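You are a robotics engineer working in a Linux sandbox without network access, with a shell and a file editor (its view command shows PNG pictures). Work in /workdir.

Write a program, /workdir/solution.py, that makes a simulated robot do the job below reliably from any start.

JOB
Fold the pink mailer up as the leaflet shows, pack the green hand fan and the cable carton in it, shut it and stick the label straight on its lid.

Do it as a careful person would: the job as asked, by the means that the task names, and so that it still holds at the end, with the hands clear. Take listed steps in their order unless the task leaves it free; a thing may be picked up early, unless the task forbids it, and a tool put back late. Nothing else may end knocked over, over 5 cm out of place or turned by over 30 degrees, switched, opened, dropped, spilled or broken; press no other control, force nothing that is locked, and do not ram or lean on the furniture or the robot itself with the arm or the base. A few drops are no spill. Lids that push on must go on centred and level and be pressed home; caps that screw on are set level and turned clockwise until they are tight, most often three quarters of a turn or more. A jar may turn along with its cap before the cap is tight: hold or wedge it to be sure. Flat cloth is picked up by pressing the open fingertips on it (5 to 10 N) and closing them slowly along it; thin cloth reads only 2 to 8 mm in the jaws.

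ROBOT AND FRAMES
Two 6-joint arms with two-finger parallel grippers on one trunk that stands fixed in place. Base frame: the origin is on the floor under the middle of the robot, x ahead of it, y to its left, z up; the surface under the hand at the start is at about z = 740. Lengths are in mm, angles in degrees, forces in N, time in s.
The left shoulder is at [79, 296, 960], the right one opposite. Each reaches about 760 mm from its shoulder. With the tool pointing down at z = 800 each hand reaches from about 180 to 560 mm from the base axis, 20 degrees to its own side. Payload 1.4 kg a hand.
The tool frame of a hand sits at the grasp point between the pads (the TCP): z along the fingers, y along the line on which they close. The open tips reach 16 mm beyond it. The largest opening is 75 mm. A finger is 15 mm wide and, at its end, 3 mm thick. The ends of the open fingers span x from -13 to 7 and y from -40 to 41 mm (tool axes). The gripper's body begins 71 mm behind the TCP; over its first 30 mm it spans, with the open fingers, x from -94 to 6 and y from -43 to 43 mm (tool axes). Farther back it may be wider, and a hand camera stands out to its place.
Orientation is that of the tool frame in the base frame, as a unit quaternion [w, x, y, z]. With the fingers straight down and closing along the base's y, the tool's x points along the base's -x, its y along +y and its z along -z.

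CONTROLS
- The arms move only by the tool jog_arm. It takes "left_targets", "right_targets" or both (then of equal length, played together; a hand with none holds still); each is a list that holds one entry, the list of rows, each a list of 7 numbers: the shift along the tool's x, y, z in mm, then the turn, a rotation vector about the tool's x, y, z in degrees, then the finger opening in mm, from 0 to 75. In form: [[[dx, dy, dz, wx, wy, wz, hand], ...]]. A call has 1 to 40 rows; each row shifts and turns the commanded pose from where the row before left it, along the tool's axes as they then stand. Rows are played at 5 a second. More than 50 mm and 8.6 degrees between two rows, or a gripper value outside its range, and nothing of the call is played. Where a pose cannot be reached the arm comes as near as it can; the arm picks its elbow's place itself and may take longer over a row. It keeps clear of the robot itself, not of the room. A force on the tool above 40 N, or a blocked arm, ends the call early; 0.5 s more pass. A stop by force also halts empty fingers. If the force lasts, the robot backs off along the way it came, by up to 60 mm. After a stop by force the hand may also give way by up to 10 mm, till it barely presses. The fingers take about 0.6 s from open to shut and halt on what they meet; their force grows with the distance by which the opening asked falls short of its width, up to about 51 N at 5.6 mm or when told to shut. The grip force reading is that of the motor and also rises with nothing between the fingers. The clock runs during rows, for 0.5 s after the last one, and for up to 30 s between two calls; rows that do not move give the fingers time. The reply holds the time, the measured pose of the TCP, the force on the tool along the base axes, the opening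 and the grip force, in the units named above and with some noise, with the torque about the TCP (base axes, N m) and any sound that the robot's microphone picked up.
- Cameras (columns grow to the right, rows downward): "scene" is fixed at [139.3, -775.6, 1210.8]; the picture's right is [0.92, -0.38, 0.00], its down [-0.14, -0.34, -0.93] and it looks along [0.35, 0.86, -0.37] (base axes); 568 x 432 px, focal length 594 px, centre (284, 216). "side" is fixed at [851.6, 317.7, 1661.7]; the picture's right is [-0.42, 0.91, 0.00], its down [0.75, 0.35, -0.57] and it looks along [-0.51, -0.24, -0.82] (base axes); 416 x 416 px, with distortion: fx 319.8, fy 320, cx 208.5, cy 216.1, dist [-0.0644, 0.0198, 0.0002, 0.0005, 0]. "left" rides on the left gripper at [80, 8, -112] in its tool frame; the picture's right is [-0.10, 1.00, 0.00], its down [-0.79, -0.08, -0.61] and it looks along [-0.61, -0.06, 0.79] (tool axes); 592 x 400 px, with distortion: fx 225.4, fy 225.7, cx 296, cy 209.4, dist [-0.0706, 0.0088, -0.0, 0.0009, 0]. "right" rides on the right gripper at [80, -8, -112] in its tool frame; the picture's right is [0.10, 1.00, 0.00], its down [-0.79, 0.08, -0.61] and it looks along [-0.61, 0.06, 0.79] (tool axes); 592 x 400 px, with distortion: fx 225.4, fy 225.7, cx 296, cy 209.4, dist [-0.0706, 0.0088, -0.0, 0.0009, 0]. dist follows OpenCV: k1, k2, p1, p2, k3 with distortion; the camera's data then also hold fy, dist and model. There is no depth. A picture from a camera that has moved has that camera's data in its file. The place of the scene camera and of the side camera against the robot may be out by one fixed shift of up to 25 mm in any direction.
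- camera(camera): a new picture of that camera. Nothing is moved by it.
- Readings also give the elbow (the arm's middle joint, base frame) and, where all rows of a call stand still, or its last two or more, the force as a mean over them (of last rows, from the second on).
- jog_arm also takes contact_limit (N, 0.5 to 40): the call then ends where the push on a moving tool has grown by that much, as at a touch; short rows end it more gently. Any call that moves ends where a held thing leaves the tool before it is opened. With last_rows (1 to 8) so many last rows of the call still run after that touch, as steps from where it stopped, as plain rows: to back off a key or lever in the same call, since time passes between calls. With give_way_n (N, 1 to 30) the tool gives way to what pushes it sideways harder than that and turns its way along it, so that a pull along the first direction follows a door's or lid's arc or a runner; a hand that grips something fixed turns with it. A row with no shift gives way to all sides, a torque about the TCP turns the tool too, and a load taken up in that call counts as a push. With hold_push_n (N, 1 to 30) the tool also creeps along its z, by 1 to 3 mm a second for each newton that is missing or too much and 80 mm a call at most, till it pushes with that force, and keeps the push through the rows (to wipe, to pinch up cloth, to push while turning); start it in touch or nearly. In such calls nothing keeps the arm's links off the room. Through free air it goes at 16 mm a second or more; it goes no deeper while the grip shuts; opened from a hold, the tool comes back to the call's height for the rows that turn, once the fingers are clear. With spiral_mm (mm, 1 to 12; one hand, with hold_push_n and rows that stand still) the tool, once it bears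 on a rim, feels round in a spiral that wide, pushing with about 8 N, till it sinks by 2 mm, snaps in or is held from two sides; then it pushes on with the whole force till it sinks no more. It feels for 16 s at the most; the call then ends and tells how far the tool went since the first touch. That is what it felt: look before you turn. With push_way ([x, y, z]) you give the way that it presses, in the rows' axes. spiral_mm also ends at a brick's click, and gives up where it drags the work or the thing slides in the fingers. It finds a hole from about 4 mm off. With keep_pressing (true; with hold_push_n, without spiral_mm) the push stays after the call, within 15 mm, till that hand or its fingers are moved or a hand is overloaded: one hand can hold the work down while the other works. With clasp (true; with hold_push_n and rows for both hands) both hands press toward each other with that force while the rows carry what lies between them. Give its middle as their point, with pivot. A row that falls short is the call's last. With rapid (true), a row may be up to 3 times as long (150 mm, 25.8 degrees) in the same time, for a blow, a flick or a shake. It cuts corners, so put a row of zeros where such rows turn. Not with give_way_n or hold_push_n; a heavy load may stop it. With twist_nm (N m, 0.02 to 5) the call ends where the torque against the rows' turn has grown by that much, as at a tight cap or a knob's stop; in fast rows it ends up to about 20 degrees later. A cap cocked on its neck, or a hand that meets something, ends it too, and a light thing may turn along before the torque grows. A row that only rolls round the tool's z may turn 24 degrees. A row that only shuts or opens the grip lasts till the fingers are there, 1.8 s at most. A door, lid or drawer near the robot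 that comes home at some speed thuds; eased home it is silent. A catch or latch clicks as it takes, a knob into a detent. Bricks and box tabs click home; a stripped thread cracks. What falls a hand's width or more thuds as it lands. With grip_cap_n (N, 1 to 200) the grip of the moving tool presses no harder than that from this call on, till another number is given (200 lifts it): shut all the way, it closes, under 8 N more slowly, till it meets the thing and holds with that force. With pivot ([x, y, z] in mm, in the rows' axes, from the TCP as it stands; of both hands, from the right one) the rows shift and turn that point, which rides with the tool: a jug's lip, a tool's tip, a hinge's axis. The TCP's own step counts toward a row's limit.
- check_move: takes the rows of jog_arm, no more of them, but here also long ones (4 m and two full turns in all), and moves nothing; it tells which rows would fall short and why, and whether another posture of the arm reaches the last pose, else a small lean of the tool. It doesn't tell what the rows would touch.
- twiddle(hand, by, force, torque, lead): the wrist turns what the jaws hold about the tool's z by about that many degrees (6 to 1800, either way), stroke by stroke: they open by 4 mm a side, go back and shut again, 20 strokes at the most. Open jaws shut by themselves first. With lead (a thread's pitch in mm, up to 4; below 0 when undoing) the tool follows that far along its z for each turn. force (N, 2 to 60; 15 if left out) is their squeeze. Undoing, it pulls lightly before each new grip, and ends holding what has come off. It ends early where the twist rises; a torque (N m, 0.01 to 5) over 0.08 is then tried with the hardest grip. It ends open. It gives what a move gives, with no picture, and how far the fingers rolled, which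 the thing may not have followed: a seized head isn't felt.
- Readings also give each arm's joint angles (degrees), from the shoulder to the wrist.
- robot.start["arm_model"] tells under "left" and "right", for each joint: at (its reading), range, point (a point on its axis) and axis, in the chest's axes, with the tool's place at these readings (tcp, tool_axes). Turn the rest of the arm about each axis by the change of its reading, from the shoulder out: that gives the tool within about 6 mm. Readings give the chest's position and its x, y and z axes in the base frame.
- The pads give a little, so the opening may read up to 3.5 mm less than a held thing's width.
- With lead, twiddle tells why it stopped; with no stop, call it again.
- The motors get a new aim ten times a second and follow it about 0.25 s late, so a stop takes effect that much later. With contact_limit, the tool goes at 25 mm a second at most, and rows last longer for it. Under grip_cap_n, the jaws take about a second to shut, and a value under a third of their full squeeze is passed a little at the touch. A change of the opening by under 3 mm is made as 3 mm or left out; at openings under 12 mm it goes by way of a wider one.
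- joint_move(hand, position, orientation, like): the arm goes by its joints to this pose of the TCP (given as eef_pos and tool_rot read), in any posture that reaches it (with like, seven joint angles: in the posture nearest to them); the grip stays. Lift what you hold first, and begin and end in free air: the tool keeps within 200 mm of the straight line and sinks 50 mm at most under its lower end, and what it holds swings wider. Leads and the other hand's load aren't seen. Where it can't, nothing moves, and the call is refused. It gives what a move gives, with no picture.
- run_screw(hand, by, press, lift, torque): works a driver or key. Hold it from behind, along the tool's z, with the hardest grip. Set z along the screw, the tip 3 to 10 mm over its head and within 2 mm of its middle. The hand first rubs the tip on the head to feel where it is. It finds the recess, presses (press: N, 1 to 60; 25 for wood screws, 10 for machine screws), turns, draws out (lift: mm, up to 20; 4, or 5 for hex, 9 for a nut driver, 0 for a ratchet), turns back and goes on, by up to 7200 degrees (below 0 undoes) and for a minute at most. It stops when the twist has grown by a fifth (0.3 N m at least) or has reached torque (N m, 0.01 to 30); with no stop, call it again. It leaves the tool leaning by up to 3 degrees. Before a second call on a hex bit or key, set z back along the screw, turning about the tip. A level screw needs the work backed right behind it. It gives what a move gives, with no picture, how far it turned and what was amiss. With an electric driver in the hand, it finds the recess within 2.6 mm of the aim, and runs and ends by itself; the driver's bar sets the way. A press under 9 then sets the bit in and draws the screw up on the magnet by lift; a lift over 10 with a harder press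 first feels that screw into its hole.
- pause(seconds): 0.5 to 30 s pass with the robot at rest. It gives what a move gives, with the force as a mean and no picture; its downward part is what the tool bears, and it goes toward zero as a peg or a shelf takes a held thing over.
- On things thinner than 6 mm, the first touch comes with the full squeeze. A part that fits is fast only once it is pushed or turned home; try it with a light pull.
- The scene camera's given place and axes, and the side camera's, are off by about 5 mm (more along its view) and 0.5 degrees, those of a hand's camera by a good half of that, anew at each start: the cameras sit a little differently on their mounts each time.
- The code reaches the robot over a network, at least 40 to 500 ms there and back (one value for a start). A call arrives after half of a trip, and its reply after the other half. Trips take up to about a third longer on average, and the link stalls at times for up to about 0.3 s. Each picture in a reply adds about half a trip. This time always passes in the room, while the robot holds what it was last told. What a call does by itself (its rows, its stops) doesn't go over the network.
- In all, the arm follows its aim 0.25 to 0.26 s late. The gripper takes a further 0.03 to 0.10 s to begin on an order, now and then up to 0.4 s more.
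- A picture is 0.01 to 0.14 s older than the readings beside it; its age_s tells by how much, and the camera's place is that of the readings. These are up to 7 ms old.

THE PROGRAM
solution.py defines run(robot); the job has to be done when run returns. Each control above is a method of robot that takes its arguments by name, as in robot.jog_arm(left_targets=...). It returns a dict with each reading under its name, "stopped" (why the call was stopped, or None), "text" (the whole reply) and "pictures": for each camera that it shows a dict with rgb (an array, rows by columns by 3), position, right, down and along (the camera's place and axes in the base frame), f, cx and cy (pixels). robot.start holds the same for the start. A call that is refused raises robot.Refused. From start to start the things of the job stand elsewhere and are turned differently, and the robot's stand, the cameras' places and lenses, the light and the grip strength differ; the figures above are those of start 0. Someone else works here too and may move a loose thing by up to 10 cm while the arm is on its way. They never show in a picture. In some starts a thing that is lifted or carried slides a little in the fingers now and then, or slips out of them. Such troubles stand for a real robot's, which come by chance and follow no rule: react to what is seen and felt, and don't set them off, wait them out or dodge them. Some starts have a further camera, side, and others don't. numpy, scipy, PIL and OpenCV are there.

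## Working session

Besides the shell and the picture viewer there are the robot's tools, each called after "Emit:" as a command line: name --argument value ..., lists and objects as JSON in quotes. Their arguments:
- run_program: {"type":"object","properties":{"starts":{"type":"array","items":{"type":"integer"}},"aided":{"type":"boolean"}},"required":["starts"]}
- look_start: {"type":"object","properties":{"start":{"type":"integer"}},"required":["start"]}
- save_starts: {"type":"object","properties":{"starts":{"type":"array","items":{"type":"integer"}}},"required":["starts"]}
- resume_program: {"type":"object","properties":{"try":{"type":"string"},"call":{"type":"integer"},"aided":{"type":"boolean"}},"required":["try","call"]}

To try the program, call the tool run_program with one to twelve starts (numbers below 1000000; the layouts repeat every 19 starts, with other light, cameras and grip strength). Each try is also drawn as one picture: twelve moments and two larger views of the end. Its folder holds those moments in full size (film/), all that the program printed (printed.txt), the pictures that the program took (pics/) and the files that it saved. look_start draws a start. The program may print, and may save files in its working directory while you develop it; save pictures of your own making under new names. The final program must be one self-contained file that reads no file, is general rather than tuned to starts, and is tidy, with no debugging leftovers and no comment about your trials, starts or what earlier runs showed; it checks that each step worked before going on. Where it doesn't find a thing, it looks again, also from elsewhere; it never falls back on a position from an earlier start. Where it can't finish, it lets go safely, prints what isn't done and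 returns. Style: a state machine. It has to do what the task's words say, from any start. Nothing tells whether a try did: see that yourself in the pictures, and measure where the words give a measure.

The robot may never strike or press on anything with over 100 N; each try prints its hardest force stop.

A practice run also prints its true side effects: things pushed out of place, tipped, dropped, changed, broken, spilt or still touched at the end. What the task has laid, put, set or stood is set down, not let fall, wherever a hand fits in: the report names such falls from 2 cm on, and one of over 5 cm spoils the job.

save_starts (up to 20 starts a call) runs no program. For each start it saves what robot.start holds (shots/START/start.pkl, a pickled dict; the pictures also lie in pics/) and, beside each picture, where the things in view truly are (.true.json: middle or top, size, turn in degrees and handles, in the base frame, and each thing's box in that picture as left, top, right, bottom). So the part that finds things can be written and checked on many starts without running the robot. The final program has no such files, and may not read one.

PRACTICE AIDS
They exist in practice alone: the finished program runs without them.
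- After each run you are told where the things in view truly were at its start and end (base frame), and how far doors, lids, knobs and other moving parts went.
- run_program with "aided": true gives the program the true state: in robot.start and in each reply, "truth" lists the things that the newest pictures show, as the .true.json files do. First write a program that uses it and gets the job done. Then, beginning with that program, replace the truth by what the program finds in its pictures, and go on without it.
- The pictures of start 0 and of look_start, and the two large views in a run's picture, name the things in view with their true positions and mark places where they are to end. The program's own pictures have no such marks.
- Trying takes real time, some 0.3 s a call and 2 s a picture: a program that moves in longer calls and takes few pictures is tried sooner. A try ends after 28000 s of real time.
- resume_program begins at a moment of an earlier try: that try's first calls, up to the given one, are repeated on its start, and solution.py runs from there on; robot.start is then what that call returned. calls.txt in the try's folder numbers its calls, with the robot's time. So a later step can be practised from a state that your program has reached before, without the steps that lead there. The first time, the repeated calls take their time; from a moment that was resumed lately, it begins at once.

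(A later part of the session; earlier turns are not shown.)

```bash
cd /workdir; cat p/a_geo.py; cat p/d_plan.py
```

```text
"""Fold a roll-end mailer, pack a fan and a carton in it, shut it and label it.

Lengths are in mm, angles in degrees, forces in N. Poses are 4 x 4 matrices. The mailer's frame
lies under the middle of its base, with X toward the lid, Y to the left and Z up.
"""
import copy
import re
from collections import Counter
from typing import NamedTuple

import cv2
import numpy as np
from scipy.ndimage import map_coordinates
from scipy.optimize import least_squares
from scipy.sparse.csgraph import dijkstra
from scipy.spatial.transform import Rotation

HANDS = ('left', 'right')
SIDE = {'left': 1, 'right': -1}
OTHER = {'left': 'right', 'right': 'left'}
TABLE = 740.
EYE = np.eye(4)


class Trouble(Exception):
    """A step did not go as it should."""


# ---------------------------------------------------------------- geometry

def sind(a):
    return np.sin(np.radians(a))


def cosd(a):
    return np.cos(np.radians(a))


def norm(v):
    return np.linalg.norm(v, axis=-1)


def unit(v):
    v = np.asarray(v, float)
    return v / (norm(v)[..., None] + 1e-12)


def wrap(a, period=360):
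    return (a + period / 2) % period - period / 2


def rot(axis, deg):
    """Turn about 'x', 'y' or 'z'; an array of angles gives a stack of matrices."""
    k = 'xyz'.index(axis)
    i, j = (k + 1) % 3, (k + 2) % 3
    R = np.zeros(np.shape(deg) + (3, 3))
    R[..., k, k] = 1
    R[..., i, i] = R[..., j, j] = cosd(deg)
    R[..., j, i] = sind(deg)
    R[..., i, j] = -R[..., j, i]
    return R


def from_rotvec(v):
    return cv2.Rodrigues(np.radians(np.asarray(v, float)))[0]


def to_rotvec(R):
    return np.degrees(Rotation.from_matrix(R).as_rotvec())


def pose(R=np.eye(3), p=(0, 0, 0)):
    T = np.eye(4)
    T[:3, :3], T[:3, 3] = R, p
    return T


def shift(x=0., y=0., z=0.):
    return pose(p=(x, y, z))


def on_table(x, y, yaw, z=0.):
    return pose(rot('z', yaw), (x, y, TABLE + z))


def yaw_of(T):
    return azimuth_of(T[:, 0])


def azimuth_of(v):
    return np.degrees(np.arctan2(v[1], v[0]))


def inv(T):
    return pose(T[:3, :3].T, -T[:3, :3].T @ T[:3, 3])


def apply(T, points):
    return np.asarray(points, float) @ T[:3, :3].T + T[:3, 3]


def distance(A, B):
    return norm(A[:3, 3] - B[:3, 3])


def blend(A, B, t):
    R = A[:3, :3] @ from_rotvec(t * to_rotvec(A[:3, :3].T @ B[:3, :3]))
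    return pose(R, A[:3, 3] + t * (B[:3, 3] - A[:3, 3]))


def inside(outline, points):
    """Which 2D points lie in the polygon."""
    a, b = outline[None], np.roll(outline, -1, 0)[None]
    x, y = points[:, :1], points[:, 1:2]
    slope = (b[..., 0] - a[..., 0]) / (b[..., 1] - a[..., 1] + 1e-9)
    crossed = ((a[..., 1] > y) != (b[..., 1] > y)) & (x < a[..., 0] + (y - a[..., 1]) * slope)
    return crossed.sum(1) % 2 == 1


# ---------------------------------------------------------------- the arms' kinematics

JOINT_RANGE = np.array([[-148, 173], [-88, 118], [22, 175], [-88, 88], [2, 178], [-118, 118]], float)
JOINT_STIFFNESS = np.array([80, 80, 80, 10, 10, 10.])  # N m per radian
LINKS = np.array([[0, 0, 0], [20.1, 0, 0], [0, 0, 264], [-60, 0, 244.9], [0, 0, 74.4], [0, 0, 0]])
WRIST_TO_TCP = np.array([44.1, 0, 165.8])
TIP = np.array([0, 0, 16.])
DOWN = np.diag([-1., 1, -1])


def shoulder(hand):
    return np.array([60, 300 * SIDE[hand], 960.])


def chain(hand, q):
    """Origin, axis and orientation of each of the six joints; q may be a stack of postures."""
    s = -SIDE[hand]
    R, p, joints = np.eye(3), shoulder(hand), []
    for j, (axis, sign, zero) in enumerate(zip('zyyyxz', (s, 1, 1, 1, s, s), (0, 0, 0, 0, 90, 0))):
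        p = p + R @ LINKS[j]
        R = R @ rot(axis, sign * (q[..., j] - zero))
        joints.append((p, sign * R[..., 'xyz'.index(axis)], R))
    return joints


def fk(hand, q):
    p, _, R = chain(hand, q)[-1]
    return pose(R, p + R @ WRIST_TO_TCP)


def ik(hand, T):
    """Joint angles for a tool pose; one that is too far away gives an elbow angle out of range."""
    s = -SIDE[hand]
    wrist = T[:3, 3] - T[:3, :3] @ WRIST_TO_TCP - shoulder(hand)
    azimuth = azimuth_of(wrist)
    M = rot('z', -azimuth) @ T[:3, :3]
    pitch = np.arctan2(M[0, 2], M[2, 2]) % (2 * np.pi)
    yaw = np.degrees(np.arcsin(np.clip(-M[1, 2], -1, 1)))
    roll = np.degrees(np.arctan2(M[1, 0], M[1, 1]))
    r = np.hypot(*wrist[:2]) - LINKS[1, 0] - LINKS[4, 2] * np.sin(pitch)
    z = wrist[2] - LINKS[4, 2] * np.cos(pitch)
    upper, fore = norm(LINKS[2]), norm(LINKS[3])
    c = (r * r + z * z - upper ** 2 - fore ** 2) / (2 * upper * fore)
    bend = np.arccos(np.clip(c, -1, 1))
    q1 = np.degrees(np.arctan2(r, z) - np.arctan2(fore * np.sin(bend), upper + fore * np.cos(bend)))
    q2 = np.degrees(bend + np.arctan2(-LINKS[3, 0], LINKS[3, 2])) - 500 * max(c - 1, 0)
    return np.array([s * azimuth, q1, q2, np.degrees(pitch) - q1 - q2, 90 + s * yaw, s * roll])


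def joint_margin(q):
    return np.minimum(q - JOINT_RANGE[:, 0], JOINT_RANGE[:, 1] - q).min(-1)


def read_pose(reply, hand):
    R = Rotation.from_quat(np.roll(reply[hand + '_tool_rot'], -1)).as_matrix()
    return pose(R, reply[hand + '_eef_pos'])


def gravity_torque(hand, q):
    """Torque of the arm's own weight about each joint, in N m."""
    joints = chain(hand, q)
    masses = np.array([0, 1.2, 1., .45, .35, .9])
    offsets = [[0, 0, 0], [0, 0, 130], [-50, 0, 120], [0, 0, 55], [0, 0, 5], [5, 0, 70]]
    centres = np.array([p + R @ o for (p, _, R), o in zip(joints, offsets)])
    torque = np.zeros(6)
    for j in range(1, 5):
        origin, axis, _ = joints[j]
        arm = masses[j:] @ (centres[j:] - origin)
        torque[j] = 9.81e-3 * (arm[0] * axis[1] - arm[1] * axis[0])
    return torque


def lean(tail, deg, camera):
    """Tool that leans by deg with its tail toward one azimuth; upright, its camera is toward the other."""
    return rot('z', tail) @ rot('y', deg) @ rot('z', camera - 180 - tail) @ DOWN


class Way(NamedTuple):
    """A tool pose and finger opening, perhaps with a force to exert at a point."""
    pose: np.ndarray
    grip: float = 0.
    point: np.ndarray = np.zeros(3)
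    force: np.ndarray = np.zeros(3)

    def moved(self, T):
        return Way(T @ self.pose, self.grip, apply(T, self.point), T[:3, :3] @ self.force)

    def backed(self, mm):
        return Way(self.pose @ shift(z=-mm), self.grip)

    def gripping(self, grip):
        return self._replace(grip=grip)

    def pushing(self, *force):
        return self._replace(force=np.array(force, float))

    def mirrored(self):
        M = np.diag([1., -1, 1, 1])
        return Way(M @ self.pose @ M, self.grip, self.point * [1, -1, 1], self.force * [1, -1, 1])


def way(point, R, grip=0., at=TIP, force=(0, 0, 0)):
    """The way that puts the tool's own point `at` on the given point."""
    point = np.array(point, float)
    return Way(pose(R, point - R @ np.array(at, float)), grip, point, np.array(force, float))


def toward(a, b, n):
    """Ways that lead from a to b in so many steps, the opening and the force with them."""
    return [Way(blend(a.pose, b.pose, t), *(u + t * (v - u) for u, v in zip(a[1:], b[1:]))) for t in np.arange(1, n + 1) / n]


def pad(grip, finger):
    """End of the pad of the finger on the tool's +y (1) or -y (-1) side."""
    return np.array([0, finger * grip / 2, TIP[2]])


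# ---------------------------------------------------------------- clearance and free paths

class Block(NamedTuple):
    """A box-shaped obstacle: the pose of its middle and half its size."""
    pose: np.ndarray
    half: np.ndarray


def block(T, low, high):
    low, high = np.array(low, float), np.array(high, float)
    return Block(T @ shift(*(low + high) / 2), (high - low) / 2)


FURNITURE = [block(EYE, (-500, -1500, 0), (1500, 1500, TABLE)),
             block(EYE, (-200, -450, 790), (150, 450, 850)),
             block(EYE, (20, 260, 850), (100, 340, 990)),
             block(EYE, (20, -340, 850), (100, -260, 990)),
             block(EYE, (-100, -35, 850), (0, 35, 1800))]

# Balls (x, y, z, radius) that fill one finger, the tool, and the links by their joint's number.
FINGER_BALLS = np.array([(3, 1, 12, 4), (-5, 1, 11, 4), (2, 1, 3, 5), (-11, 1, 3, 5), (1, 1, -8, 6),
                         (-20, 1, -8, 6), (0, 3, -20, 8), (-15, 3, -20, 8), (-31, 3, -21, 8),
                         (-2, 6, -35, 10), (-25, 6, -35, 10), (-47, 6, -36, 10), (-6, 11, -52, 14),
                         (-31, 11, -52, 14), (-56, 11, -53, 14), (-81, 11, -58, 14)], float)
TOOL_BALLS = np.array([(x, y, -70, 15) for x in (-82, -57, -31, -6) for y in (-33, -11, 11, 33)]
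                      + [(-44, 0, z, 31) for z in (-105, -130, -155, -180)]
                      + [(x, 0, -121, 8) for x in (0, 15, 30, 45, 60)]
                      + [(87, y, -121, 18) for y in (-9, 9)], float)
LINK_BALLS = {2: np.array([(-60, 0, z, 38) for z in (40, 85, 130, 175, 215)], float),
              3: np.array([(-50, 0, 74, 34), (-80, 0, 74, 34), (0, -14, 0, 36), (0, 14, 0, 36),
                           (-42, 0, 42, 27)], float)}
NO_LOAD = np.zeros((0, 4))


def arm_balls(hand, Q, grip, load=NO_LOAD):
    """Centres (posture, ball, 3) and radii of the balls that fill an arm and what it holds."""
    joints = chain(hand, np.atleast_2d(Q))
    finger = FINGER_BALLS + [0, grip / 2, 0, 0]
    tool = np.vstack([finger, finger * [1, -1, 1, 1], TOOL_BALLS, load]) + [*WRIST_TO_TCP, 0]
    parts = {5: tool, **LINK_BALLS}
    centres = [joints[j][0][:, None] + balls[:, :3] @ joints[j][2].transpose(0, 2, 1)
               for j, balls in parts.items()]
    return np.concatenate(centres, 1), np.concatenate([balls[:, 3] for balls in parts.values()])


def mailer_blocks(base, angles):
    blocks = []
    for name, T in panel_poses(base, angles).items():
        outline = PANELS[name].outline
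        parts = [outline[[0, 2, -1]], outline[3:7]] if name.endswith('wing') else [outline]
        blocks += [block(T, (*part.min(0), 0), (*part.max(0), CARD)) for part in parts]
    return blocks


def clearances(centres, radii, blocks, other=None):
    """Distance (posture, obstacle) from the balls to each block and, last, to the other arm's balls."""
    gaps = []
    for b in blocks:
        d = np.abs((centres - b.pose[:3, 3]) @ b.pose[:3, :3]) - b.half
        gaps.append((norm(np.maximum(d, 0)) + np.minimum(d.max(-1), 0) - radii).min(-1))
    if other is not None:
        theirs = other[0][0]
        square = (centres ** 2).sum(-1)[..., None] + (theirs ** 2).sum(-1) - 2 * centres @ theirs.T
        gaps.append((np.sqrt(np.abs(square)) - radii[:, None] - other[1]).min((1, 2)))
    return np.stack(gaps, -1)


def find_path(hand, start, goal, gaps, margin=18.):
    """Postures that lead from start to goal; gaps(postures) gives their clearances."""
    def marks(Q):
        p, _, R = chain(hand, np.atleast_2d(Q))[-1]
        return np.hstack([p + R @ (WRIST_TO_TCP + v) for v in (TIP, (87, 0, -121), (-44, 0, -190))]) / 3 ** .5

    ends = np.array([start, goal])
    end_marks, end_gaps = marks(ends), gaps(ends)

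    def free(Q):
        away = norm(marks(Q)[:, None] - end_marks)
        needed = np.minimum(margin, (end_gaps - 2 + .2 * away[..., None]).min(1))
        return (gaps(Q) > needed).all(1)

    def passable(a, b):
        steps = int(max(norm(marks(a) - marks(b))[0] / 9, np.abs(a - b).max() / 3)) + 2
        return free(np.linspace(a, b, steps)).all()

    if passable(start, goal):
        return [start, goal]
    random = np.random.default_rng(0)
    nodes = []
    for end in ends:
        T = fk(hand, end)
        nodes += [ik(hand, shift(z=up) @ T @ shift(z=-back)) for up in (0, 40, 90, 160) for back in (0, 40, 90)][1:]
        nodes += [ik(hand, shift(-x, y * SIDE[hand], up) @ T) for x in (15, 60, 120) for y in (0, 70, 150, 240) for up in (15, 80)]
    for spread in (30, 60, 100):
        for _ in range(110):
            T = fk(hand, start + np.clip(random.uniform(-.3, 1.3), 0, 1) * (goal - start))
            step = random.normal((-.2, .4 * SIDE[hand], .8), .8) * spread
            nodes.append(ik(hand, shift(*step) @ T @ pose(from_rotvec(random.normal(0, spread / 8, 3)))))
    nodes = np.array(nodes)
    nodes = nodes[joint_margin(nodes) > 3]
    nodes = np.vstack([ends, nodes[free(nodes)]])
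    M = marks(nodes)
    cost = 30 + norm(M[:, None] - M)
    cost += cost ** 2 / 600
    known = set()
    for _ in range(1500):
        before = dijkstra(cost, indices=1, return_predecessors=True)[1]
        if before[0] < 0:
            break
        route = [0]
        while route[-1] != 1:
            route.append(before[route[-1]])
        for i, j in zip(route, route[1:]):
            if (i, j) not in known and not passable(nodes[i], nodes[j]):
                cost[i, j] = cost[j, i] = np.inf
                cost[[i, j]] += 25
                break
            known.add((i, j))
        else:
            path = [0]
            while path[-1] != 1:
                later = route[route.index(path[-1]) + 1:]
                path.append(next(j for j in later[::-1] if j == later[0] or passable(nodes[path[-1]], nodes[j])))
            return list(nodes[path])
    raise Trouble(f'no free way for the {hand} arm')
```

```bash
cd /workdir; cat p/c0_see.py p/g_goods.py p/h_label.py; cat t/dry.py; cat t/prep.py; cat t/tr.py; cat t/v.py
```

```text
# ---------------------------------------------------------------- pictures

TABLE_COLOUR = np.array([46., 90, 74])


class View:
    """A picture sorted by colour, with the readings of the hand that took it."""

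    def __init__(self, name, pic, reply):
        self.name, self.pic = name, pic
        self.reading = read_pose(reply, name) if name in HANDS else None
        self.width = reply.get(name + '_width')
        rgb = pic['rgb'].astype(np.float32)
        self.pinkness, self.light = rgb[..., 0] - rgb[..., 1], rgb.mean(2)
        smooth = cv2.blur(rgb, (3, 3))
        r, g, b = smooth.transpose(2, 0, 1)
        glaring = (r > 248) & (r - g > 13) & (b - g > 3)
        self.redness = np.maximum((r - g) / (r + g + 20), np.where(glaring, .1, -1))
        pink = (self.redness > .055) & (b > .86 * g)
        green = (g > 1.35 * r) & (g > b) & (b > 1.2 * r) & (g > 35)
        if green.mean() > .02:
            r, g, b = (smooth * TABLE_COLOUR / np.median(smooth[green], 0)).transpose(2, 0, 1)
        self.pink = pink & (r > 70)
        green = (g > 1.17 * r + 2) & ~pink
        self.fan = green & (g > 1.17 * b) & (b < 1.2 * r) & (g > 55)
        self.teal = green & (b > .94 * g) & (b < 1.15 * g) & (g > 1.6 * r) & (g > 60)
        self.table = green & (b < .94 * g) & ~self.fan
        self.white = (np.minimum(r, b) > 105) & ~green & ~pink
        self.dim = ~(green | self.pink | self.white)

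    def evidence(self, thing):
        """How much each pixel speaks for the thing or against it; what may be the robot does so less."""
        own = {'mailer': self.pink, 'fan': self.fan, 'carton': self.white | self.teal, 'label': self.white}[thing]
        return np.select([own, self.dim, self.white], [1, 0, -.5], -1).astype(np.float32)


def camera_pose(pic):
    U, _, V = np.linalg.svd(np.array([pic['right'], pic['down'], pic['along']]).T)
    return pose(U @ V, pic['position'])


def project(pic, points):
    """Pixels of points given in the camera's frame."""
    z = np.maximum(points[..., 2], 1e-3)
    x, y = np.clip(points[..., 0] / z, -2.2, 2.2), np.clip(points[..., 1] / z, -2.2, 2.2)
    if 'dist' in pic:
        k1, k2, p1, p2, k3 = pic['dist']
        r2 = x * x + y * y
        f = 1 + k1 * r2 + k2 * r2 ** 2 + k3 * r2 ** 3
        x, y = x * f + 2 * p1 * x * y + p2 * (r2 + 2 * x * x), y * f + p1 * (r2 + 2 * y * y) + 2 * p2 * x * y
    return np.stack([pic['f'] * x + pic['cx'], pic.get('fy', pic['f']) * y + pic['cy']], -1)


def at_pixels(image, pixels, outside=0.):
    return map_coordinates(image.astype(np.float32, copy=False), [pixels[..., 1], pixels[..., 0]], order=1, cval=outside)


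def silhouette(pic, shapes, convex=False):
    """Mask of polygons, or of the hulls of point sets, given in the camera's frame."""
    mask = np.zeros(pic['rgb'].shape[:2], np.uint8)
    corners = np.int32(project(pic, np.vstack(shapes)) * 8)
    for shape, outline in zip(shapes, np.split(corners, np.cumsum([len(s) for s in shapes]))):
        if shape[:, 2].max() > 10:
            cv2.fillPoly(mask, [cv2.convexHull(outline) if convex else outline], 1, shift=3)
    return mask


def overlap(evidence, mask):
    return cv2.mean(evidence, mask)[0] * cv2.countNonZero(mask)


def climb(score, x, steps, halvings):
    """Pattern search for the greatest score."""
    x, steps = np.array(x, float), np.array(steps, float)
    best = score(x)
    for _ in range(halvings):
        better = True
        while better:
            better = False
            for step in np.vstack([np.diag(steps), -np.diag(steps)]):
                value = score(x + step)
                if value > best:
                    x, best, better = x + step, value, True
        steps /= 2
    return x, best


def edge_search(image, pixels, normals, radius):
    """Strongest fall of the image along each normal: its place and its size."""
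    steps = np.arange(-radius - 3, radius + 3.1, .25)
    values = at_pixels(image, pixels[:, None] + steps[None, :, None] * normals[:, None], np.nan)
    fall = np.nan_to_num(values[:, :-8] - values[:, 8:])
    best = (fall * (1 - .3 * np.abs(steps[4:-4]) / radius))[:, 8:-8].argmax(1) + 8
    rows = np.arange(len(best))
    near = best[:, None] + np.arange(-5, 6)
    weight = np.maximum(fall[rows[:, None], near] - .4 * fall[rows, best][:, None], 0) + 1e-9
    offset = (steps[4:-4][near] * weight).sum(1) / weight.sum(1)
    return pixels + offset[:, None] * normals, fall[rows, best]


def image_normals(pic, points, tangents, outward=None):
    """Pixels of points on edges, and the edges' normals in the picture."""
    pixels = project(pic, points)
    normals = unit((project(pic, points + tangents) - pixels)[:, ::-1] * [1, -1])
    if outward is not None:
        normals *= np.sign(((project(pic, points + outward) - pixels) * normals).sum(1))[:, None]
    return pixels, normals


# ---------------------------------------------------------------- maps of the table

CELL = 4.
GRID = np.stack(np.meshgrid(np.arange(-100, 1100, CELL), np.arange(-760, 760, CELL), indexing='ij'), -1)


def cells_of(points):
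    return np.clip(np.rint((points[..., :2] - GRID[0, 0]) / CELL).astype(int), 0, np.array(GRID.shape[:2]) - 1)


def from_above(pic, camera, image, height):
    """What an image shows of a level plane, and how well each cell is seen."""
    points = apply(inv(camera), np.dstack([GRID, np.full(GRID.shape[:2], TABLE + height)]))
    pixels = project(pic, points).astype(np.float32)
    maps = [cv2.remap(m.astype(np.float32), pixels[..., 0], pixels[..., 1], cv2.INTER_LINEAR)
            for m in (image, np.ones_like(image))]
    sharpness = pic['f'] ** 2 * (camera[2, 3] - TABLE - height) / norm(points) ** 3
    return maps[0], maps[1] * np.minimum(sharpness, 1) * (points[..., 2] > 30)


def match_shape(votes, outlines, yaws, ring=0.):
    """x, y and yaw where the outlines gather the most votes and a ring about them the fewest; and their share."""
    half = int((max(norm(o).max() for o in outlines) + ring) / CELL) + 2
    found = []
    for yaw in yaws:
        shape = np.zeros((2 * half + 1,) * 2, np.uint8)
        for outline in outlines:
            corners = (outline @ rot('z', yaw)[:2, :2].T)[:, ::-1] / CELL + half
            cv2.fillPoly(shape, [np.int32(corners * 16)], 1, shift=4)
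        away = cv2.distanceTransform(1 - shape, cv2.DIST_L2, 3) * CELL
        around = (away > ring / 2) & (away < ring)
        kernel = shape / shape.sum() - around / max(around.sum(), 1)
        match = cv2.filter2D(votes.astype(np.float32), -1, kernel, borderType=cv2.BORDER_CONSTANT)
        i = np.unravel_index(match.argmax(), match.shape)
        found.append((match[i], *GRID[i], yaw))
    return np.array(max(found)[1:]), max(found)[0]


# ---------------------------------------------------------------- the goods

def prism(outline, low, high):
    return np.array([(x, y, z) for x, y in outline for z in (low, high)], float)


def oblong(x0, x1, half):
    return np.array([(x0, -half), (x1, -half), (x1, half), (x0, half)], float)


class Goods(NamedTuple):
    """A thing to pack, in a frame on the table under its middle with x along it."""
    parts: list
    looks: list
    spot: tuple
    width: float
    packed: np.ndarray
    lean: float
    turns: tuple

    def blocks(self, T):
        return [block(T, *part) for part in self.parts]

    def balls(self):
        balls = []
        for low, high in self.parts:
            r = (high[2] - low[2]) / 2
            axes = [np.linspace(a + .8 * r, b - .8 * r, int((b - a) / r / 1.5) + 1) for a, b in zip(low[:2], high[:2])]
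            balls += [(x, y, low[2] + r, r) for x in axes[0] for y in axes[1]]
        return np.array(balls)

    def grasp(self, camera, tilt, sideways=0):
        """Fingers on both long sides, with the camera toward one end and the tail leaning toward it."""
        return way(np.add(self.spot, (0, 0, abs(sideways) / 2)), rot('x', sideways) @ lean(camera, tilt, camera), self.width + 26)

    def mask(self, pic, camera, T):
        return silhouette(pic, [apply(inv(camera) @ T, hull) for hull in self.looks], convex=True)


FAN_HEAD = rot('z', np.arange(0, 360, 20))[:, :2, 0] * 45 + [48.5, 0]
GOODS = {'fan': Goods([((2, -46, 0), (95, 46, 42)), ((-95, -18, 0), (2, 18, 30))],
                      [prism(FAN_HEAD, 10, 32), prism(oblong(-74, 10, 17), 4, 28)],
                      (-30, 0, 10), 36, pose(rot('y', -10) @ rot('z', -90), (2, 0, 10)), 0, (0,)),
         'carton': Goods([((-37.5, -20, 0), (37.5, 20, 18))], [prism(oblong(-37.5, 37.5, 20), 0, 18)],
                         (0, 0, 4), 40, pose(p=(2, 52, 31)), 30, (0, 180))}
IN_REACH = {hand: (norm(GRID - shoulder(hand)[:2]) < 790) & (GRID[..., 0] > 130) for hand in HANDS}


def find_goods(tracker, views, name):
    """Pose of a thing that lies on the table, or None."""
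    goods, where = GOODS[name], IN_REACH['left']
    height = goods.looks[0][:, 2].max() - 3
    if name == 'carton':
        stripe = tracker.from_above(views, lambda v: v.teal, height) > .1
        where = where & (cv2.dilate(np.uint8(stripe), np.ones((21, 21))) > 0)
    votes = tracker.from_above(views, lambda v: v.evidence(name), height)
    place, share = match_shape(np.where(where, votes, np.minimum(votes, 0)), [hull[::2, :2] for hull in goods.looks],
                               np.arange(0, 360 / len(goods.turns), 12), 30)
    print('match', name, place, round(share, 2))  # dev
    return fit_goods(tracker, views, name, on_table(*place))[0] if share > 1.1 else None


def fit_goods(tracker, views, name, guess):
    """Pose near a guess where the thing's outline covers the most of its colour, and the share of that colour in it."""
    goods, score = GOODS[name], tracker.scorer(views, name, guess)

    def placed(x):
        return guess @ pose(rot('z', x[2]), (*x[:2], 0))

    x, best = climb(lambda x: score(lambda pic, camera: goods.mask(pic, camera, placed(x))), (0, 0, 0), (8, 8, 8), 5)
    camera = tracker.camera(views[-1])
    return placed(x), cv2.mean(views[-1].evidence(name), goods.mask(views[-1].pic, camera, placed(x)))[0]

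# ---------------------------------------------------------------- the label, in a frame at its middle with x away from its free end

LABEL = 50.
LABEL_BEND = LABEL / 3
ON_LID = shift(5, 0, 78)
FEEDER = ((-28, -62, -75), (95, 62, 1))


def label_pinch(tilt, swivel, grip=0., corner=1):
    """The right hand's pads about a corner of the label's free end, which they bend up by tilt as they shut."""
    bent = [-LABEL_BEND - 19 * cosd(tilt), 19 * sind(tilt)]
    x, z = np.array(bent) + np.subtract([-39, -10], bent) * grip / 32
    R = rot('y', tilt) @ rot('z', swivel) @ rot('y', -90) @ lean(0, 0, 270)
    return way((x, 30 if corner > 0 else -39, z), R, grip, pad(grip, 1))


def peeled(label, roll, lift):
    """The label's frame, rolled up about the inner side of its pinched corner, and lifted."""
    return label @ shift(0, LABEL_BEND, lift) @ pose(rot('x', roll)) @ shift(y=-LABEL_BEND)


def on_label(X, Y, force=0.):
    return way((X, Y, 79), lean(70, 25, 160), force=(0, 0, -force))


def find_label(tracker, views):
    """Pose of the label on its feeder, roughly, or None."""
    votes = tracker.from_above(views, lambda v: v.evidence('label'), 75)
    place, share = match_shape(np.where(IN_REACH['right'], votes, np.minimum(votes, 0)), [oblong(-LABEL, LABEL, LABEL)], np.arange(-45, 46, 5), 24)
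    print('match label', place, round(share, 2))  # dev
    return on_table(*place, 75) if share > .95 else None


def fit_label(pic, camera, guess):
    """Pose of a level label from its white edges, and how many of their points agree."""
    turns = rot('z', np.repeat([0, 90, 180, 270], 16))
    points = np.einsum('nij,nj->ni', turns, np.c_[np.full(64, LABEL), np.tile(np.linspace(-44, 44, 16), 4), np.zeros(64)])
    outward = turns[:, :, 0]
    white = pic['rgb'].min(2).astype(np.float32)
    x = np.zeros(6)

    def placed(x):
        return guess @ pose(from_rotvec(x[3:]), x[:3])

    for radius in (20, 12, 6, 3, 3):
        T = inv(camera) @ placed(x)
        pixels, normals = image_normals(pic, apply(T, points), np.cross(outward, [0, 0, 1]) @ T[:3, :3].T, outward @ T[:3, :3].T)
        found, fall = edge_search(white, pixels, normals, radius)
        before, after = (at_pixels(white, found + d * normals) for d in (-1.5, 2))
        good = (fall > 40) & (before > 110) & (after < .75 * before)

        def errors(x):
            misses = ((project(pic, apply(inv(camera) @ placed(x), points)) - found) * normals).sum(1)
            return np.r_[misses[good], x / [40, 40, 8, 1, 1, 20]]

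        x = least_squares(errors, x, loss='cauchy').x
    return placed(x), (np.abs(errors(x)[:-6]) < 1).sum()
"usage: dry.py layouts [verbose]; kinematic run of the whole job with true places"
import sys,pickle,os,builtins
sys.path.insert(0,'/workdir/t'); import data as T, numpy as np, time
g={'__name__':'sol'}; exec(compile(open(os.environ.get('SOL','/workdir/solution.py')).read(),'solution.py','exec'),g); g['DRY']=2 if len(sys.argv)>2 else 1; g['RESUME']=False; g['STOP']=os.environ.get('STOP'); g['TRIES']=1; worst={}
class Fake:
    Refused=KeyboardInterrupt
    def __init__(s,n): s.start=T.start(n); s.start.pop('truth',0); s.t=0; s.last={}; s.w={}
    def __getattr__(s,k):
        def call(**kw):
            j=s.job; r=dict(s.start,stopped=None,text='time: 0',truth=[]); s.t+=.5+.2*max([len(v[0]) for a,v in kw.items() if a.endswith('targets')],default=0); r['time_s']=s.t
            for h in T.HANDS:
                A=s.last.get(h,j.arms.aim[h]); r[h+'_eef_pos']=A[:3,3]; r[h+'_tool_rot']=np.roll(T.Rotation.from_matrix(A[:3,:3]).as_quat(),1); r[h+'_width']=max(j.arms.grip[h],s.w.get(h,2.5))
            j.arms.clicks+=2
            return r
        return call
D=g['Dev']; J=g['Job']; init=D.__init__
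def init2(s,r): fake.job=s; init(s,r)
D.__init__=init2
follow=g['Arms'].follow; travel=g['Arms'].travel; true={}
def follow2(s,ways,*a,**k):
    f=sys._getframe(1)
    while f.f_code.co_name in('do','follow2'): f=f.f_back
    name=f.f_code.co_name; j=fake.job; w=worst.setdefault(name,dict(lim=(99,),hand=(99,),plate=(99,),goods=(99,),feeder=(99,)))
    for i in range(min(map(len,ways.values()))):
        for h in ways: true[h]=(ways[h][i].pose,ways[h][i].grip)
        B={h:T.arm_balls(h,T.ik(h,true.get(h,(s.where(h),))[0]),true.get(h,(0,s.grip[h]))[1]) for h in T.HANDS}
        w['hand']=min(w['hand'],(T.clearances(*B['left'],[],B['right']).min(),))
        for h in ways:
            q=T.ik(h,s.aim_for(h,ways[h][i])); w['lim']=min(w['lim'],(T.joint_margin(q),h[0],str(q.round())))
            w['plate']=min(w['plate'],(T.clearances(*T.arm_balls(h,q,ways[h][i].grip),T.FURNITURE[1:]).min(),h[0]))
            gaps=T.clearances(*B[h],j.surroundings()[5:])[0]
            if name not in('peel_label',): w['feeder']=min(w['feeder'],(gaps[0],h[0]))
            if name not in('pick','pull','put') and len(gaps)>1: w['goods']=min(w['goods'],(gaps[1:].min(),h[0]))
    for h in ways: fake.last[h]=s.tracker.command(h,ways[h][-1].pose)
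    follow(s,ways,*a,**k)
def travel2(s,h,w,*a,**k):
    fake.last.pop(h,0); true.pop(h,0); t=time.time()
    try: travel(s,h,w,*a,**k)
    except g['Trouble']:
        pickle.dump((h,T.ik(h,s.where(h)),T.ik(h,w.pose),max(w.grip,s.grip[h]),s.load[h],[tuple(b) for b in a[0]],s.balls(T.OTHER[h])),open(f'/workdir/tmp/fail{N}.pkl','wb')); raise
    if time.time()-t>8: print('slow plan %.0f s'%(time.time()-t),sys._getframe(2).f_code.co_name)
g['Arms'].follow=follow2; g['Arms'].travel=travel2
D.look=D.find_mailer=D.sight=D.recover=lambda s,*a,**k:None; D.views=lambda s,*a:[]
def check(s,h,e):
    for k,v in e.items(): s.tracker.expect(k,v)
D.check=check
pick=J.pick
def pick2(s,name,grasp): fake.w['left']=g['GOODS'][name].width; pick(s,name,grasp); fake.w['left']=2.5
J.pick=pick2
D.locate=lambda s,n,*a:T.shift(x=-125)@s.things[n]
g['fit_label']=lambda p,c,guess:(guess,60)
def survey(s):
    t=s.tracker; tr=T.truth(N); b=tr['pink mailer']; t.place([*b['centre'][:2],T.wrap(b['yaw']+90)],3); at=lambda k,a,z=0:T.on_table(*tr[k]['centre'][:2],tr[k]['yaw']+a,z)
    views=[g['View'](k,p,fake.start) for k,p in fake.start['pictures'].items()]
    for w in [g['LOOKOUTS'][0],*g['CLOSE_LOOKS'],g['LOOKOUTS'][1]]:
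        for h in sorted(T.HANDS,key=lambda h:-T.SIDE[h]*s.arms.reading(h)[1,3]): s.arms.travel(h,g['sided'](h,w),s.surroundings())
    s.things={'fan':at('green hand fan',90),'carton':at('cable carton',0)}; s.feeder=at('label',90,75); s.plan_work(views); return 'clear_table'
J.survey=survey
for N in eval('[%s]'%sys.argv[1]):
    fake=Fake(N); worst.clear(); true.clear(); g['OUT'].clear(); print('---',N); j=g['run'](fake)
    print(' ',*[l for l in g['OUT'] if l.startswith(('park','edge','grip'))])
    for t,w in worst.items():
        bad=[f"{k} {v[0]:.0f} {' '.join(v[1:])}" for k,v in w.items() if v[0]<dict(lim=3,hand=8,plate=14,goods=6,feeder=8)[k]]
        if bad: print('  ',t,'; '.join(bad))
"usage: prep.py run:start:n ...: make resume snapshots (n = any call; job state from the last state start)"
from v import *
for arg in sys.argv[1:]:
    run,st,n=arg.split(':'); n=int(n); name=f'{run}_start{st}'; L=logs(name); S=pickle.load(open(f'/workdir/runs/{name}/snaps.pkl','rb'))
    k=max(k for k in S if k<=n); d=S[k]; l=next(l for l in L if l['n']==n)
    if k<n:
        nxt=next((m for m in L if m['n']>n),l); d['tracker']['x']=nxt['x'] if l['call']=='camera' else l['x']; d['tracker']['locked']=l['locked']
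        P=[m['P'] for m in L if m['n']<=n and m['P'] is not None]
        if P: d['tracker']['P']=P[-1]
        d['arms']['aim']=l['aim']; d['arms']['reply']=l['arms'] if l['call']=='camera' else {a:b for a,b in l['r'].items() if a!='pictures'}
        for m in L:
            for h in HANDS:
                if m['n']<=n and h+'_targets' in m['kw']: d['arms']['grip'][h]=m['kw'][h+'_targets'][0][-1][-1]
        if 'job' in l: d['job'].update(l['job'])
        d['spy'].update(n=n,ang=l['ang'],tbox=l['tbox'],things=l['things'])
    r=l['r']; d['key']=np.array(next(iter(r['pictures'].values()))['position'] if l['call']=='camera' else [*r['left_eef_pos'],*r['right_eef_pos']])
    pickle.dump(d,open(f'/workdir/tmp/snaps/{run}_{st}_{n}.pkl','wb')); print(arg,d['state'],k,l['call'],d['key'])
"usage: tr.py run:start first last hinges [hand]: per-call true angles, tip in the box frame as read and as aimed"
from v import *
def trace(name,a,b,hs,hand=None,cams=False):
    L=logs(name.replace(':','_start')); t=Tracker(start_of(name,L))
    for l in L:
        if a<=l['n']<=b and (l['call']!='camera' or cams):
            t.x=l['x']; r=l['r'] if l['call']!='camera' else l['arms']; s=f"{l['n']} {l['stack'][-3] if l['call']=='jog_arm' and len(l['stack'])>2 else l['call']:8.8} "+' '.join(f"{k}={l['ang'][LONG[k]]:.0f}{'' if LONG[k] in l['seen'] else '?'}" for k in hs)
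            for h in [hand] if hand else [h for h in HANDS if h+'_targets' in l['kw']]:
                W=inv(t.box())@t.true_pose(h,read_pose(r,h)); Aim=inv(t.box())@t.true_pose(h,l['aim'][h]); f=np.array(r[h+'_ft_force'])
                s+=f" | {h[0]} tip{apply(W,TIP).round().astype(int)} aim{apply(Aim,TIP).round().astype(int)} w{r[h+'_width']:.1f} F{f.round().astype(int)}"
            tb=l['tbox']; print(s+(f" box{tb[0]:.0f},{tb[1]:.0f},{tb[3]:.0f}"+(f' tilt{tb[4]}' if tb[4]>1 else '') if tb else '')+(' CLICK' if 'click' in l['r'].get('text','') else ''))
if __name__=='__main__': trace(sys.argv[1],int(sys.argv[2]),int(sys.argv[3]),sys.argv[4].split(','),*sys.argv[5:])
"usage: v.py run_start n1,n2,... [cols] [scale] [m]: logged pictures with the tracker's overlay"
from data import *
def logs(name): return pickle.load(open(f'/workdir/runs/{name}/log.pkl','rb'))
def tracker_at(name,L,n,after=True):
    t=Tracker(start_of(name,L)); l=next(l for l in L if l['n']>=n and l['P'] is not None); t.x=l['x'].copy(); t.P=l['P'].copy(); t.locked=set(l['locked'])
    if after: t.x=next((k['x'] for k in L if k['n']>n and k['call']!='camera'),L[-1]['x']).copy()
    return t
def start_of(name,L):
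    st={'pictures':{}}
    for h in HANDS:
        l=next((l for l in L if l['call']=='camera' and l['kw']['camera']==h),None)
        if l is None: s0=start(0); st['pictures'][h]=s0['pictures'][h]; st.update({k:v for k,v in s0.items() if k.startswith(h)}); continue
        st['pictures'][h]=l['r']['pictures'][h]; st.update({k:v for k,v in l['arms'].items() if k.startswith(h)})
    return st
def view_of(l): c=l['kw']['camera']; return View(c,l['r']['pictures'][c],l['arms'])
if __name__=='__main__':
    name=sys.argv[1].replace(':','_start'); L=logs(name); ims=[]; sc=float(sys.argv[4]) if len(sys.argv)>4 else 1
    for n in eval('[%s]'%sys.argv[2]):
        l=next(l for l in L if l['n']>=n and l['call']=='camera'); v=view_of(l); t=tracker_at(name,L,l['n'])
        mode=sys.argv[5] if len(sys.argv)>5 else 'o'
        if 'o' in mode: ims.append(over(v,t,f"{l['n']} {v.name}",sc))
        if 'r' in mode: im=cv2.resize(v.pic['rgb'][...,::-1].copy(),None,fx=sc,fy=sc,interpolation=cv2.INTER_AREA); cv2.putText(im,f"{l['n']} {v.name}",(4,20),0,.6,(0,255,255),2); ims.append(im)
        if 'm' in mode: ims.append(cv2.resize(masks(v),None,fx=sc,fy=sc))
    sheet(ims,int(sys.argv[3]) if len(sys.argv)>3 else 2)
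```

```bash
cd /workdir; cat runs/092_start0/dev.txt | cut -c1-220 | sed -n 1,200p | grep -n -A14 "fold_right_ears" | head -50; cat runs/092_start15/dev.txt | cut -c1-220 | grep -A14 "== fold_wings" | head -40; grep -A25 "== peel_label" runs/092_start12/dev.txt | cut -c1-250
```

```text
27:#142 == fold_right_ears t=251 front=85/86 back=83/84 Lfe=-11/-11 Lbe=-15/-15? Lwin=23/22? Rfe=-11/-11 Rbe=-15/-15 box[360.  50.   0.] err[ 3.5 -1.2 -0.1]
28-#154 check Rfe=77/78 front=80/80 box[360.  50.   0.] err[ 4.4 -0.4 -0.2]
29-  weak 156 ri7/125
30-#164 check Rbe=-13/-14 back=72/74 box[358.  50.  -1.] err[ 1.8 -0.8  0.2]
31:fold_right_ears: the right back ear fold stands at -13 degrees
32:  at 164 ['state', 'fold_right_ears', 'fold_ears', 'check', 'check', 'views', 'view'] w 0.0 0.0
33-#168 trouble front=80/81? back=72/74? lid=3/1? Lfe=-10/-11 Lbe=-14/-15 Lwin=23/22? Rfe=77/78 Rbe=-13/-14 box[358.  50.  -1.] err[ 1.8 -0.8  0.2]
34-#176 recovered front=80/81? back=73/74? Lfe=-10/-11 Lbe=-14/-15 Lwin=23/22 Rfe=77/78 Rbe=-13/-14? box[358.  50.  -1.] err[ 2.7 -1.   0.1]
35:#176 == fold_right_ears t=306 front=80/81? back=73/74? Lfe=-10/-11 Lbe=-14/-15 Lwin=23/22 Rfe=77/78 Rbe=-13/-14? box[358.  50.  -1.] err[ 2.7 -1.   0.1]
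36-#187 check Rbe=81/60 back=67/71 box[357.  50.  -1.] err[ 2.9 -0.8  0. ]
37-  VISION Rbe 81 is 60
38:fold_right_ears: the right back ear fold stands at 60 degrees
39:  at 187 ['state', 'fold_right_ears', 'fold_ears', 'check', 'check', 'views', 'view'] w 0.0 0.0
40-#191 trouble front=81/81? back=67/71? lid=7/1? Lfe=-10/-11 Lbe=-14/-15 Lwin=24/22? Rfe=77/78 Rbe=60/60 Rwin=-4/0 box[357.  50.  -1.] err[ 2.9 -0.8  0. ]
41-#199 recovered front=81/81? back=68/71? lid=6/1? Lfe=-10/-11 Lbe=-13/-15? Lwin=24/22 Rfe=77/78 Rbe=61/60 Rwin=-4/0 box[357.  50.  -1.] err[ 3.8 -0.9 -0. ]
42:#199 == fold_right_ears t=339 front=81/81? back=68/71? lid=6/1? Lfe=-10/-11 Lbe=-13/-15? Lwin=24/22 Rfe=77/78 Rbe=61/60 Rwin=-4/0 box[357.  50.  -1.] err[ 3.8 -0.9 -0. ]
43-#210 check Rbe=85/84 back=68/71 box[357.  50.  -1.] err[ 4.3 -1.1  0. ]
44-#210 == right_walls t=359 front=80/81 back=68/71 lid=6/1? Lfe=-10/-11 Lbe=-14/-15 Lwin=24/22? Rfe=77/78 Rbe=85/84 box[357.  50.  -1.] err[ 4.3 -1.1  0. ]
45-#220 check front=87/87 back=84/85 box[357.  50.  -1.] err[ 7.3 -0.4 -0.1]
46-#220 == roll_right_side t=390 front=87/87 back=84/85 Lfe=-11/-11 Lbe=-14/-15 Lwin=23/22 Rfe=77/78? Rbe=85/84 box[357.  50.  -1.] err[ 7.3 -0.4 -0.1]
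47-#230 check Rtop=15/7 Rinn=5/14 box[358.  50.  -1.] err[ 4.  -0.7  0.1]
48-  VISION Rtop 15 is 7
49-  VISION Rinn 5 is 14
50-  weak 240 ri64/137
51-  weak 243 sc160/174 si190/207 ri64/136
52-roll_right_side: the tabs of the right side wall have not clicked
53-  at 244 ['state', 'roll_right_side', 'roll_side', 'do', 'follow', 'play'] w 0.0 0.0
54-#248 trouble front=84/84? back=83/85? Lfe=-11/-11 Lbe=-15/-15 Lwin=23/22? Rfe=90/82 Rbe=90/84 Rout=87/50 Rtop=86/42 Rinn=94/63 box[358.  50.  -1.] err[5.2 0.2 0.3]
55-#256 recovered front=84/84? back=84/85? Lfe=-11/-11 Lbe=-15/-15 Lwin=23/22 Rfe=89/82 Rbe=90/84 Rout=85/50 Rtop=86/42 Rinn=94/63 box[358.  50.  -1.] err[ 3.9 -1.1  0.2]
56-#256 == roll_right_side t=454 front=84/84? back=84/85? Lfe=-11/-11 Lbe=-15/-15 Lwin=23/22 Rfe=89/82 Rbe=90/84 Rout=85/50 Rtop=86/42 Rinn=94/63 box[358.  50.  -1.] err[ 3.9 -1.1  0.2]
#292 == fold_wings t=710 box[371.  11.   0.] err[-4.2 -5.3 -0.6]
  weak 299 ri66/99
  weak 304 sc197/202 si140/247 ri117/135
#304 check Rwin=97/47 lid=6/2 box[371.  16.  -1.] err[-2.7 -3.9  0.6]
  VISION Rwin 97 is 47
fold_wings: the right wing fold stands at 47 degrees
  at 304 ['state', 'fold_wings', 'check', 'check', 'views', 'view'] w 2.4 0.0
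#308 trouble lid=6/2 Rwin=47/47 box[372.  16.  -1.] err[-3.7 -3.9  0.6]
#316 recovered lid=5/2 Rwin=48/47 box[372.  16.  -1.] err[-3.9 -4.   0.3]
#316 == fold_wings t=764 lid=5/2 Rwin=48/47 box[372.  16.  -1.] err[-3.9 -4.   0.3]
  weak 328 sc191/199 si150/249 ri164/166
#328 check Rwin=92/93 lid=-1/-6 box[372.  16.  -1.] err[-2.7 -3.3  0.3]
#341 check Lwin=91/92 lid=-1/-5 box[373.  16.   0.] err[-2.7 -5.6 -0.5]
#342 == bend_tuck t=847 lid=-1/-5? Lwin=91/92 Rwin=93/93 box[373.  16.   0.] err[-2.7 -5.6 -0.5]
#354 check tuck=41/39 lid=-0/-1 box[373.  16.   0.] err[-3.1 -5.5 -0.8]
#354 == shut_lid t=880 tuck=41/39 Lwin=92/92 Rwin=95/93 box[373.  16.   0.] err[-3.1 -5.5 -0.8]
  weak 371 sc183/190 si169/269 le169/173
#371 check lid=87/90 tuck=88/89 box[373.  17.   0.] err[-3.9 -6.6 -0.1]
#371 == peel_label t=917 box[373.  17.   0.] err[-3.9 -6.6 -0.1]
grip (32, 0) [369.1  10.4] 0
label 63 [-2.7  0.4  1.9] [-0.1 -0.8  0.5]
#381 == stick_label t=946 box[373.  17.   0.] err[-4.2 -5.5 -0.1]
  weak 383 ri62/129
  weak 387 sc206/213 si327/351 le152/167 ri66/129
#327 == peel_label t=686 box[381.  67.  -1.] err[-12.6  -4.2   0.1]
grip (32, -12) [368.4  62.8] -1
label 61 [-3.1  1.8  1.8] [-0.1 -1.   4. ]
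#337 == stick_label t=711 box[380.  67.  -1.] err[-12.2  -3.1   0.2]
  weak 339 ri134/202
  NOTE 347 ['right hand out of reach, approached as far as the arm can: row 11 (row 11: the arm would meet the other arm; short by 4.0 mm and 0.0 degrees)']
stick_label: the move was stopped: out of reach
  at 347 ['state', 'stick_label', 'follow', 'play'] w 0.0 10.1
#351 trouble box[380.  67.  -1.] err[-10.7  -0.4   0.1]?
#359 recovered box[380.  67.  -1.] err[-27.2  55.8   8.4]?
#359 == stick_label t=740 box[380.  67.  -1.] err[-27.2  55.8   8.4]?
  NOTE 360 ['right hand out of reach, approached as far as the arm can: row 25 (row 25: the arm would meet the other arm; short by 8.0 mm and 2.0 degrees)']
stick_label: the move was stopped: out of reach
  at 360 ['state', 'stick_label', 'travel', 'play'] w 0.0 0.0
#364 trouble box[380.  67.  -1.] err[-27.2  55.8   8.4]?
#372 recovered box[380.  67.  -1.] err[-26.9  55.5   8.4]?
#372 == stick_label t=755 box[380.  67.  -1.] err[-26.9  55.5   8.4]?
  NOTE 382 ['right hand out of reach, approached as far as the arm can: row 6 (row 6: the arm would meet the other arm; short by 4.0 mm and 0.0 degrees)']
stick_label: the move was stopped: out of reach
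  at 382 ['state', 'stick_label', 'follow', 'play'] w 0.0 10.1
#386 trouble box[380.  67.  -1.] err[-27.3  57.2   8.6]?
#394 recovered box[380.  67.  -1.] err[-36.2  74.   11.4]?
#394 == stick_label t=784 box[380.  67.  -1.] err[-36.2  74.   11.4]?
  NOTE 402 ['left hand out of reach, approached as far as the arm can: row 3 (row 3: the arm would meet the other arm; short by 24.0 mm and 2.0 degrees)']
stick_label: the move was stopped: out of reach
  at 402 ['state', 'stick_label', 'goto', 'travel', 'play'] w 0.0 0.0
```

```bash
cd /workdir/t; python3 tr.py 092:0 143 210 Rfe,Rbe,back,front right; python3 tr.py 092:15 292 328 Rwin,lid,back; python3 v.py 092:0 156,187,186,184 2 1 o
```

```text
143 let_go   Rfe=-11 Rbe=-15 back=84 front=86 | r tip[   1 -180   32] aim[   3 -180   34] w0.0 F[-1 -1 -1] box360,50,0
144 goto     Rfe=-11 Rbe=-15 back=84 front=86 | r tip[  -1 -201  118] aim[   0 -200  120] w0.0 F[ 0  0 -1] box360,50,0
145 goto     Rfe=-11 Rbe=-15 back=84? front=86? | r tip[  -1 -201  118] aim[   0 -200  120] w0.0 F[-2  1 -1] box360,50,0
147 do       Rfe=-11 Rbe=-15 back=84? front=86? | r tip[  -2 -201  118] aim[  -1 -200  120] w0.0 F[1 0 0] box360,50,0
148 goto     Rfe=-11 Rbe=-15? back=84? front=86 | r tip[ -98 -170   32] aim[-100 -170   31] w0.0 F[1 0 2] box360,50,0
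150 do       Rfe=152 Rbe=-15 back=84 front=80 | r tip[-35 -69  22] aim[-42 -67  20] w0.0 F[-1 -1  1] box360,50,0
151 do       Rfe=78 Rbe=-15 back=84? front=80? | r tip[ -39 -166   58] aim[ -41 -166   59] w0.0 F[-2  0  1] box360,50,0
155 goto     Rfe=78? Rbe=-15 back=84? front=80? | r tip[  92 -172   27] aim[  96 -171   30] w0.0 F[ 9  2 -2] box360,50,0
160 do       Rfe=84 Rbe=-14 back=74 front=81 | r tip[ 47 -67  22] aim[ 45 -66  21] w0.0 F[-2 -3  1] box358,50,-1
161 do       Rfe=78 Rbe=-14 back=74? front=81? | r tip[  12 -173   86] aim[  10 -173   87] w0.0 F[2 1 0] box358,50,-1
169 recover  Rfe=78 Rbe=-14 back=74? front=81? | r tip[  10 -175   86] aim[  10 -175   86] w0.0 F[-1  1  0] box358,50,-1
170 let_go   Rfe=78 Rbe=-14 back=74? front=81? | r tip[  10 -175   86] aim[  10 -175   86] w0.0 F[-1  0  0] box358,50,-1
171 goto     Rfe=78 Rbe=-14 back=74? front=81? | r tip[  10 -175   86] aim[  10 -175   86] w0.0 F[-1  1  0] box358,50,-1
172 goto     Rfe=78 Rbe=-14? back=74? front=81? | r tip[   0 -201  120] aim[   0 -200  120] w0.0 F[-2  0  0] box358,50,-1
177 goto     Rfe=78 Rbe=-14? back=74? front=81? | r tip[   0 -201  121] aim[   0 -200  120] w0.0 F[0 0 0] box358,50,-1
178 goto     Rfe=78 Rbe=-14 back=74? front=81? | r tip[   0 -200  121] aim[   0 -200  120] w0.0 F[-1  0  1] box358,50,-1
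180 do       Rfe=78 Rbe=-14 back=74? front=81? | r tip[   1 -200  121] aim[   1 -199  120] w0.0 F[-1  0  0] box358,50,-1
181 goto     Rfe=78 Rbe=-14 back=74? front=81? | r tip[ 102 -172   31] aim[  98 -172   24] w0.0 F[4 0 0] box358,50,-1
183 do       Rfe=103 Rbe=152 back=71 front=81 | r tip[ 46 -71  22] aim[ 50 -66  23] w0.0 F[-2 -4  1] box357,50,-1
184 do       Rfe=78 Rbe=60 back=71? front=81? | r tip[  16 -172   91] aim[  14 -173   93] w0.0 F[1 1 0] box357,50,-1
192 recover  Rfe=78 Rbe=60 back=71? front=81? | r tip[  13 -173   91] aim[  13 -173   91] w0.0 F[-2  2  0] box357,50,-1
193 let_go   Rfe=78 Rbe=60 back=71? front=81? | r tip[  13 -173   91] aim[  13 -173   91] w0.0 F[-1  0 -1] box357,50,-1
194 goto     Rfe=78 Rbe=60 back=71? front=81? | r tip[  13 -173   91] aim[  13 -173   91] w0.0 F[0 0 0] box357,50,-1
195 goto     Rfe=78 Rbe=60 back=71? front=81? | r tip[   0 -201  121] aim[   0 -200  120] w0.0 F[2 1 0] box357,50,-1
200 goto     Rfe=78 Rbe=60 back=71? front=81? | r tip[   0 -200  121] aim[   0 -200  120] w0.0 F[0 0 0] box357,50,-1
201 goto     Rfe=78 Rbe=60 back=71? front=81? | r tip[   0 -200  121] aim[   0 -200  120] w0.0 F[-1 -1  0] box357,50,-1
203 do       Rfe=78 Rbe=60 back=71? front=81? | r tip[  -1 -200  121] aim[  -1 -199  120] w0.0 F[-2 -1  0] box357,50,-1
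204 goto     Rfe=78 Rbe=60 back=71? front=81? | r tip[  41 -172   45] aim[  40 -172   43] w0.0 F[1 0 1] box357,50,-1
206 do       Rfe=78 Rbe=160 back=71 front=81 | r tip[ 47 -70  22] aim[ 52 -66  24] w0.0 F[-2 -2  1] box357,50,-1
207 do       Rfe=78 Rbe=84 back=71? front=81? | r tip[  18 -172   93] aim[  16 -173   94] w0.0 F[ 1  0 -2] box357,50,-1
293 goto     Rwin=0 lid=-1? back=89? | l tip[ -1 201 120] aim[  0 200 120] w0.0 F[-2  1  0] box371,11,0
294 goto     Rwin=0 lid=-1? back=89? | r tip[   2 -200  121] aim[   0 -200  120] w0.0 F[2 0 0] box371,11,0
295 goto     Rwin=0 lid=-1? back=89? | l tip[-60  74 110] aim[-60  72 108] w33.9 F[0 0 0] box371,11,0
297 do       Rwin=0 lid=-1? back=89? | l tip[-60  75  45] aim[-64  91  22] w2.4 F[-2  1 16] box372,11,0
298 goto     Rwin=0 lid=-1 back=89 | r tip[  95 -179  151] aim[  94 -179  149] w0.0 F[-2  0  0] box372,11,0
300 do       Rwin=91 lid=1 back=89? | r tip[ 87 -83 155] aim[ 71 -51 153] w0.0 F[ 0 -8  2] box384,24,6
301 do       Rwin=47 lid=2 back=91 | r tip[  17 -160  173] aim[  17 -161  175] w0.0 F[-1  0 -1] box371,16,-1
309 recover  Rwin=47 lid=2 back=91 | r tip[  19 -166  173] aim[  19 -165  173] w0.0 F[-2  1  0] box372,16,-1
310 let_go   Rwin=47 lid=2 back=91? | l tip[-63  75 109] aim[-60  73 110] w30.4 F[0 0 0] box372,16,-1
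311 goto     Rwin=47 lid=2? back=91? | l tip[ -2 202 121] aim[  0 200 120] w0.0 F[ 0 -1  0] box372,16,-1
312 goto     Rwin=47 lid=2 back=91? | r tip[   1 -200  122] aim[   0 -200  120] w0.0 F[-1 -1  0] box372,16,-1
317 goto     Rwin=47 lid=2 back=91 | l tip[ -2 202 121] aim[  0 200 120] w0.0 F[-1 -1 -1] box372,16,-1
318 goto     Rwin=47 lid=2 back=91 | r tip[   1 -200  122] aim[   0 -200  120] w0.0 F[0 0 0] box372,16,-1
319 goto     Rwin=47 lid=2 back=91 | l tip[-63  73 109] aim[-60  72 108] w33.9 F[0 1 1] box372,16,-1
321 do       Rwin=47 lid=2? back=91 | l tip[-60  75  46] aim[-64  90  23] w2.4 F[-1  2 16] box371,16,-1
322 goto     Rwin=47 lid=2 back=91 | r tip[  47 -179  152] aim[  47 -179  151] w0.0 F[1 0 0] box371,16,-1
324 do       Rwin=172 lid=-6 back=87 | r tip[ 63 -51 149] aim[ 71 -51 153] w0.0 F[2 0 0] box371,16,-1
325 do       Rwin=93 lid=-6? back=89 | r tip[  17 -161  172] aim[  17 -161  175] w0.0 F[-1  0 -1] box371,16,-1
```

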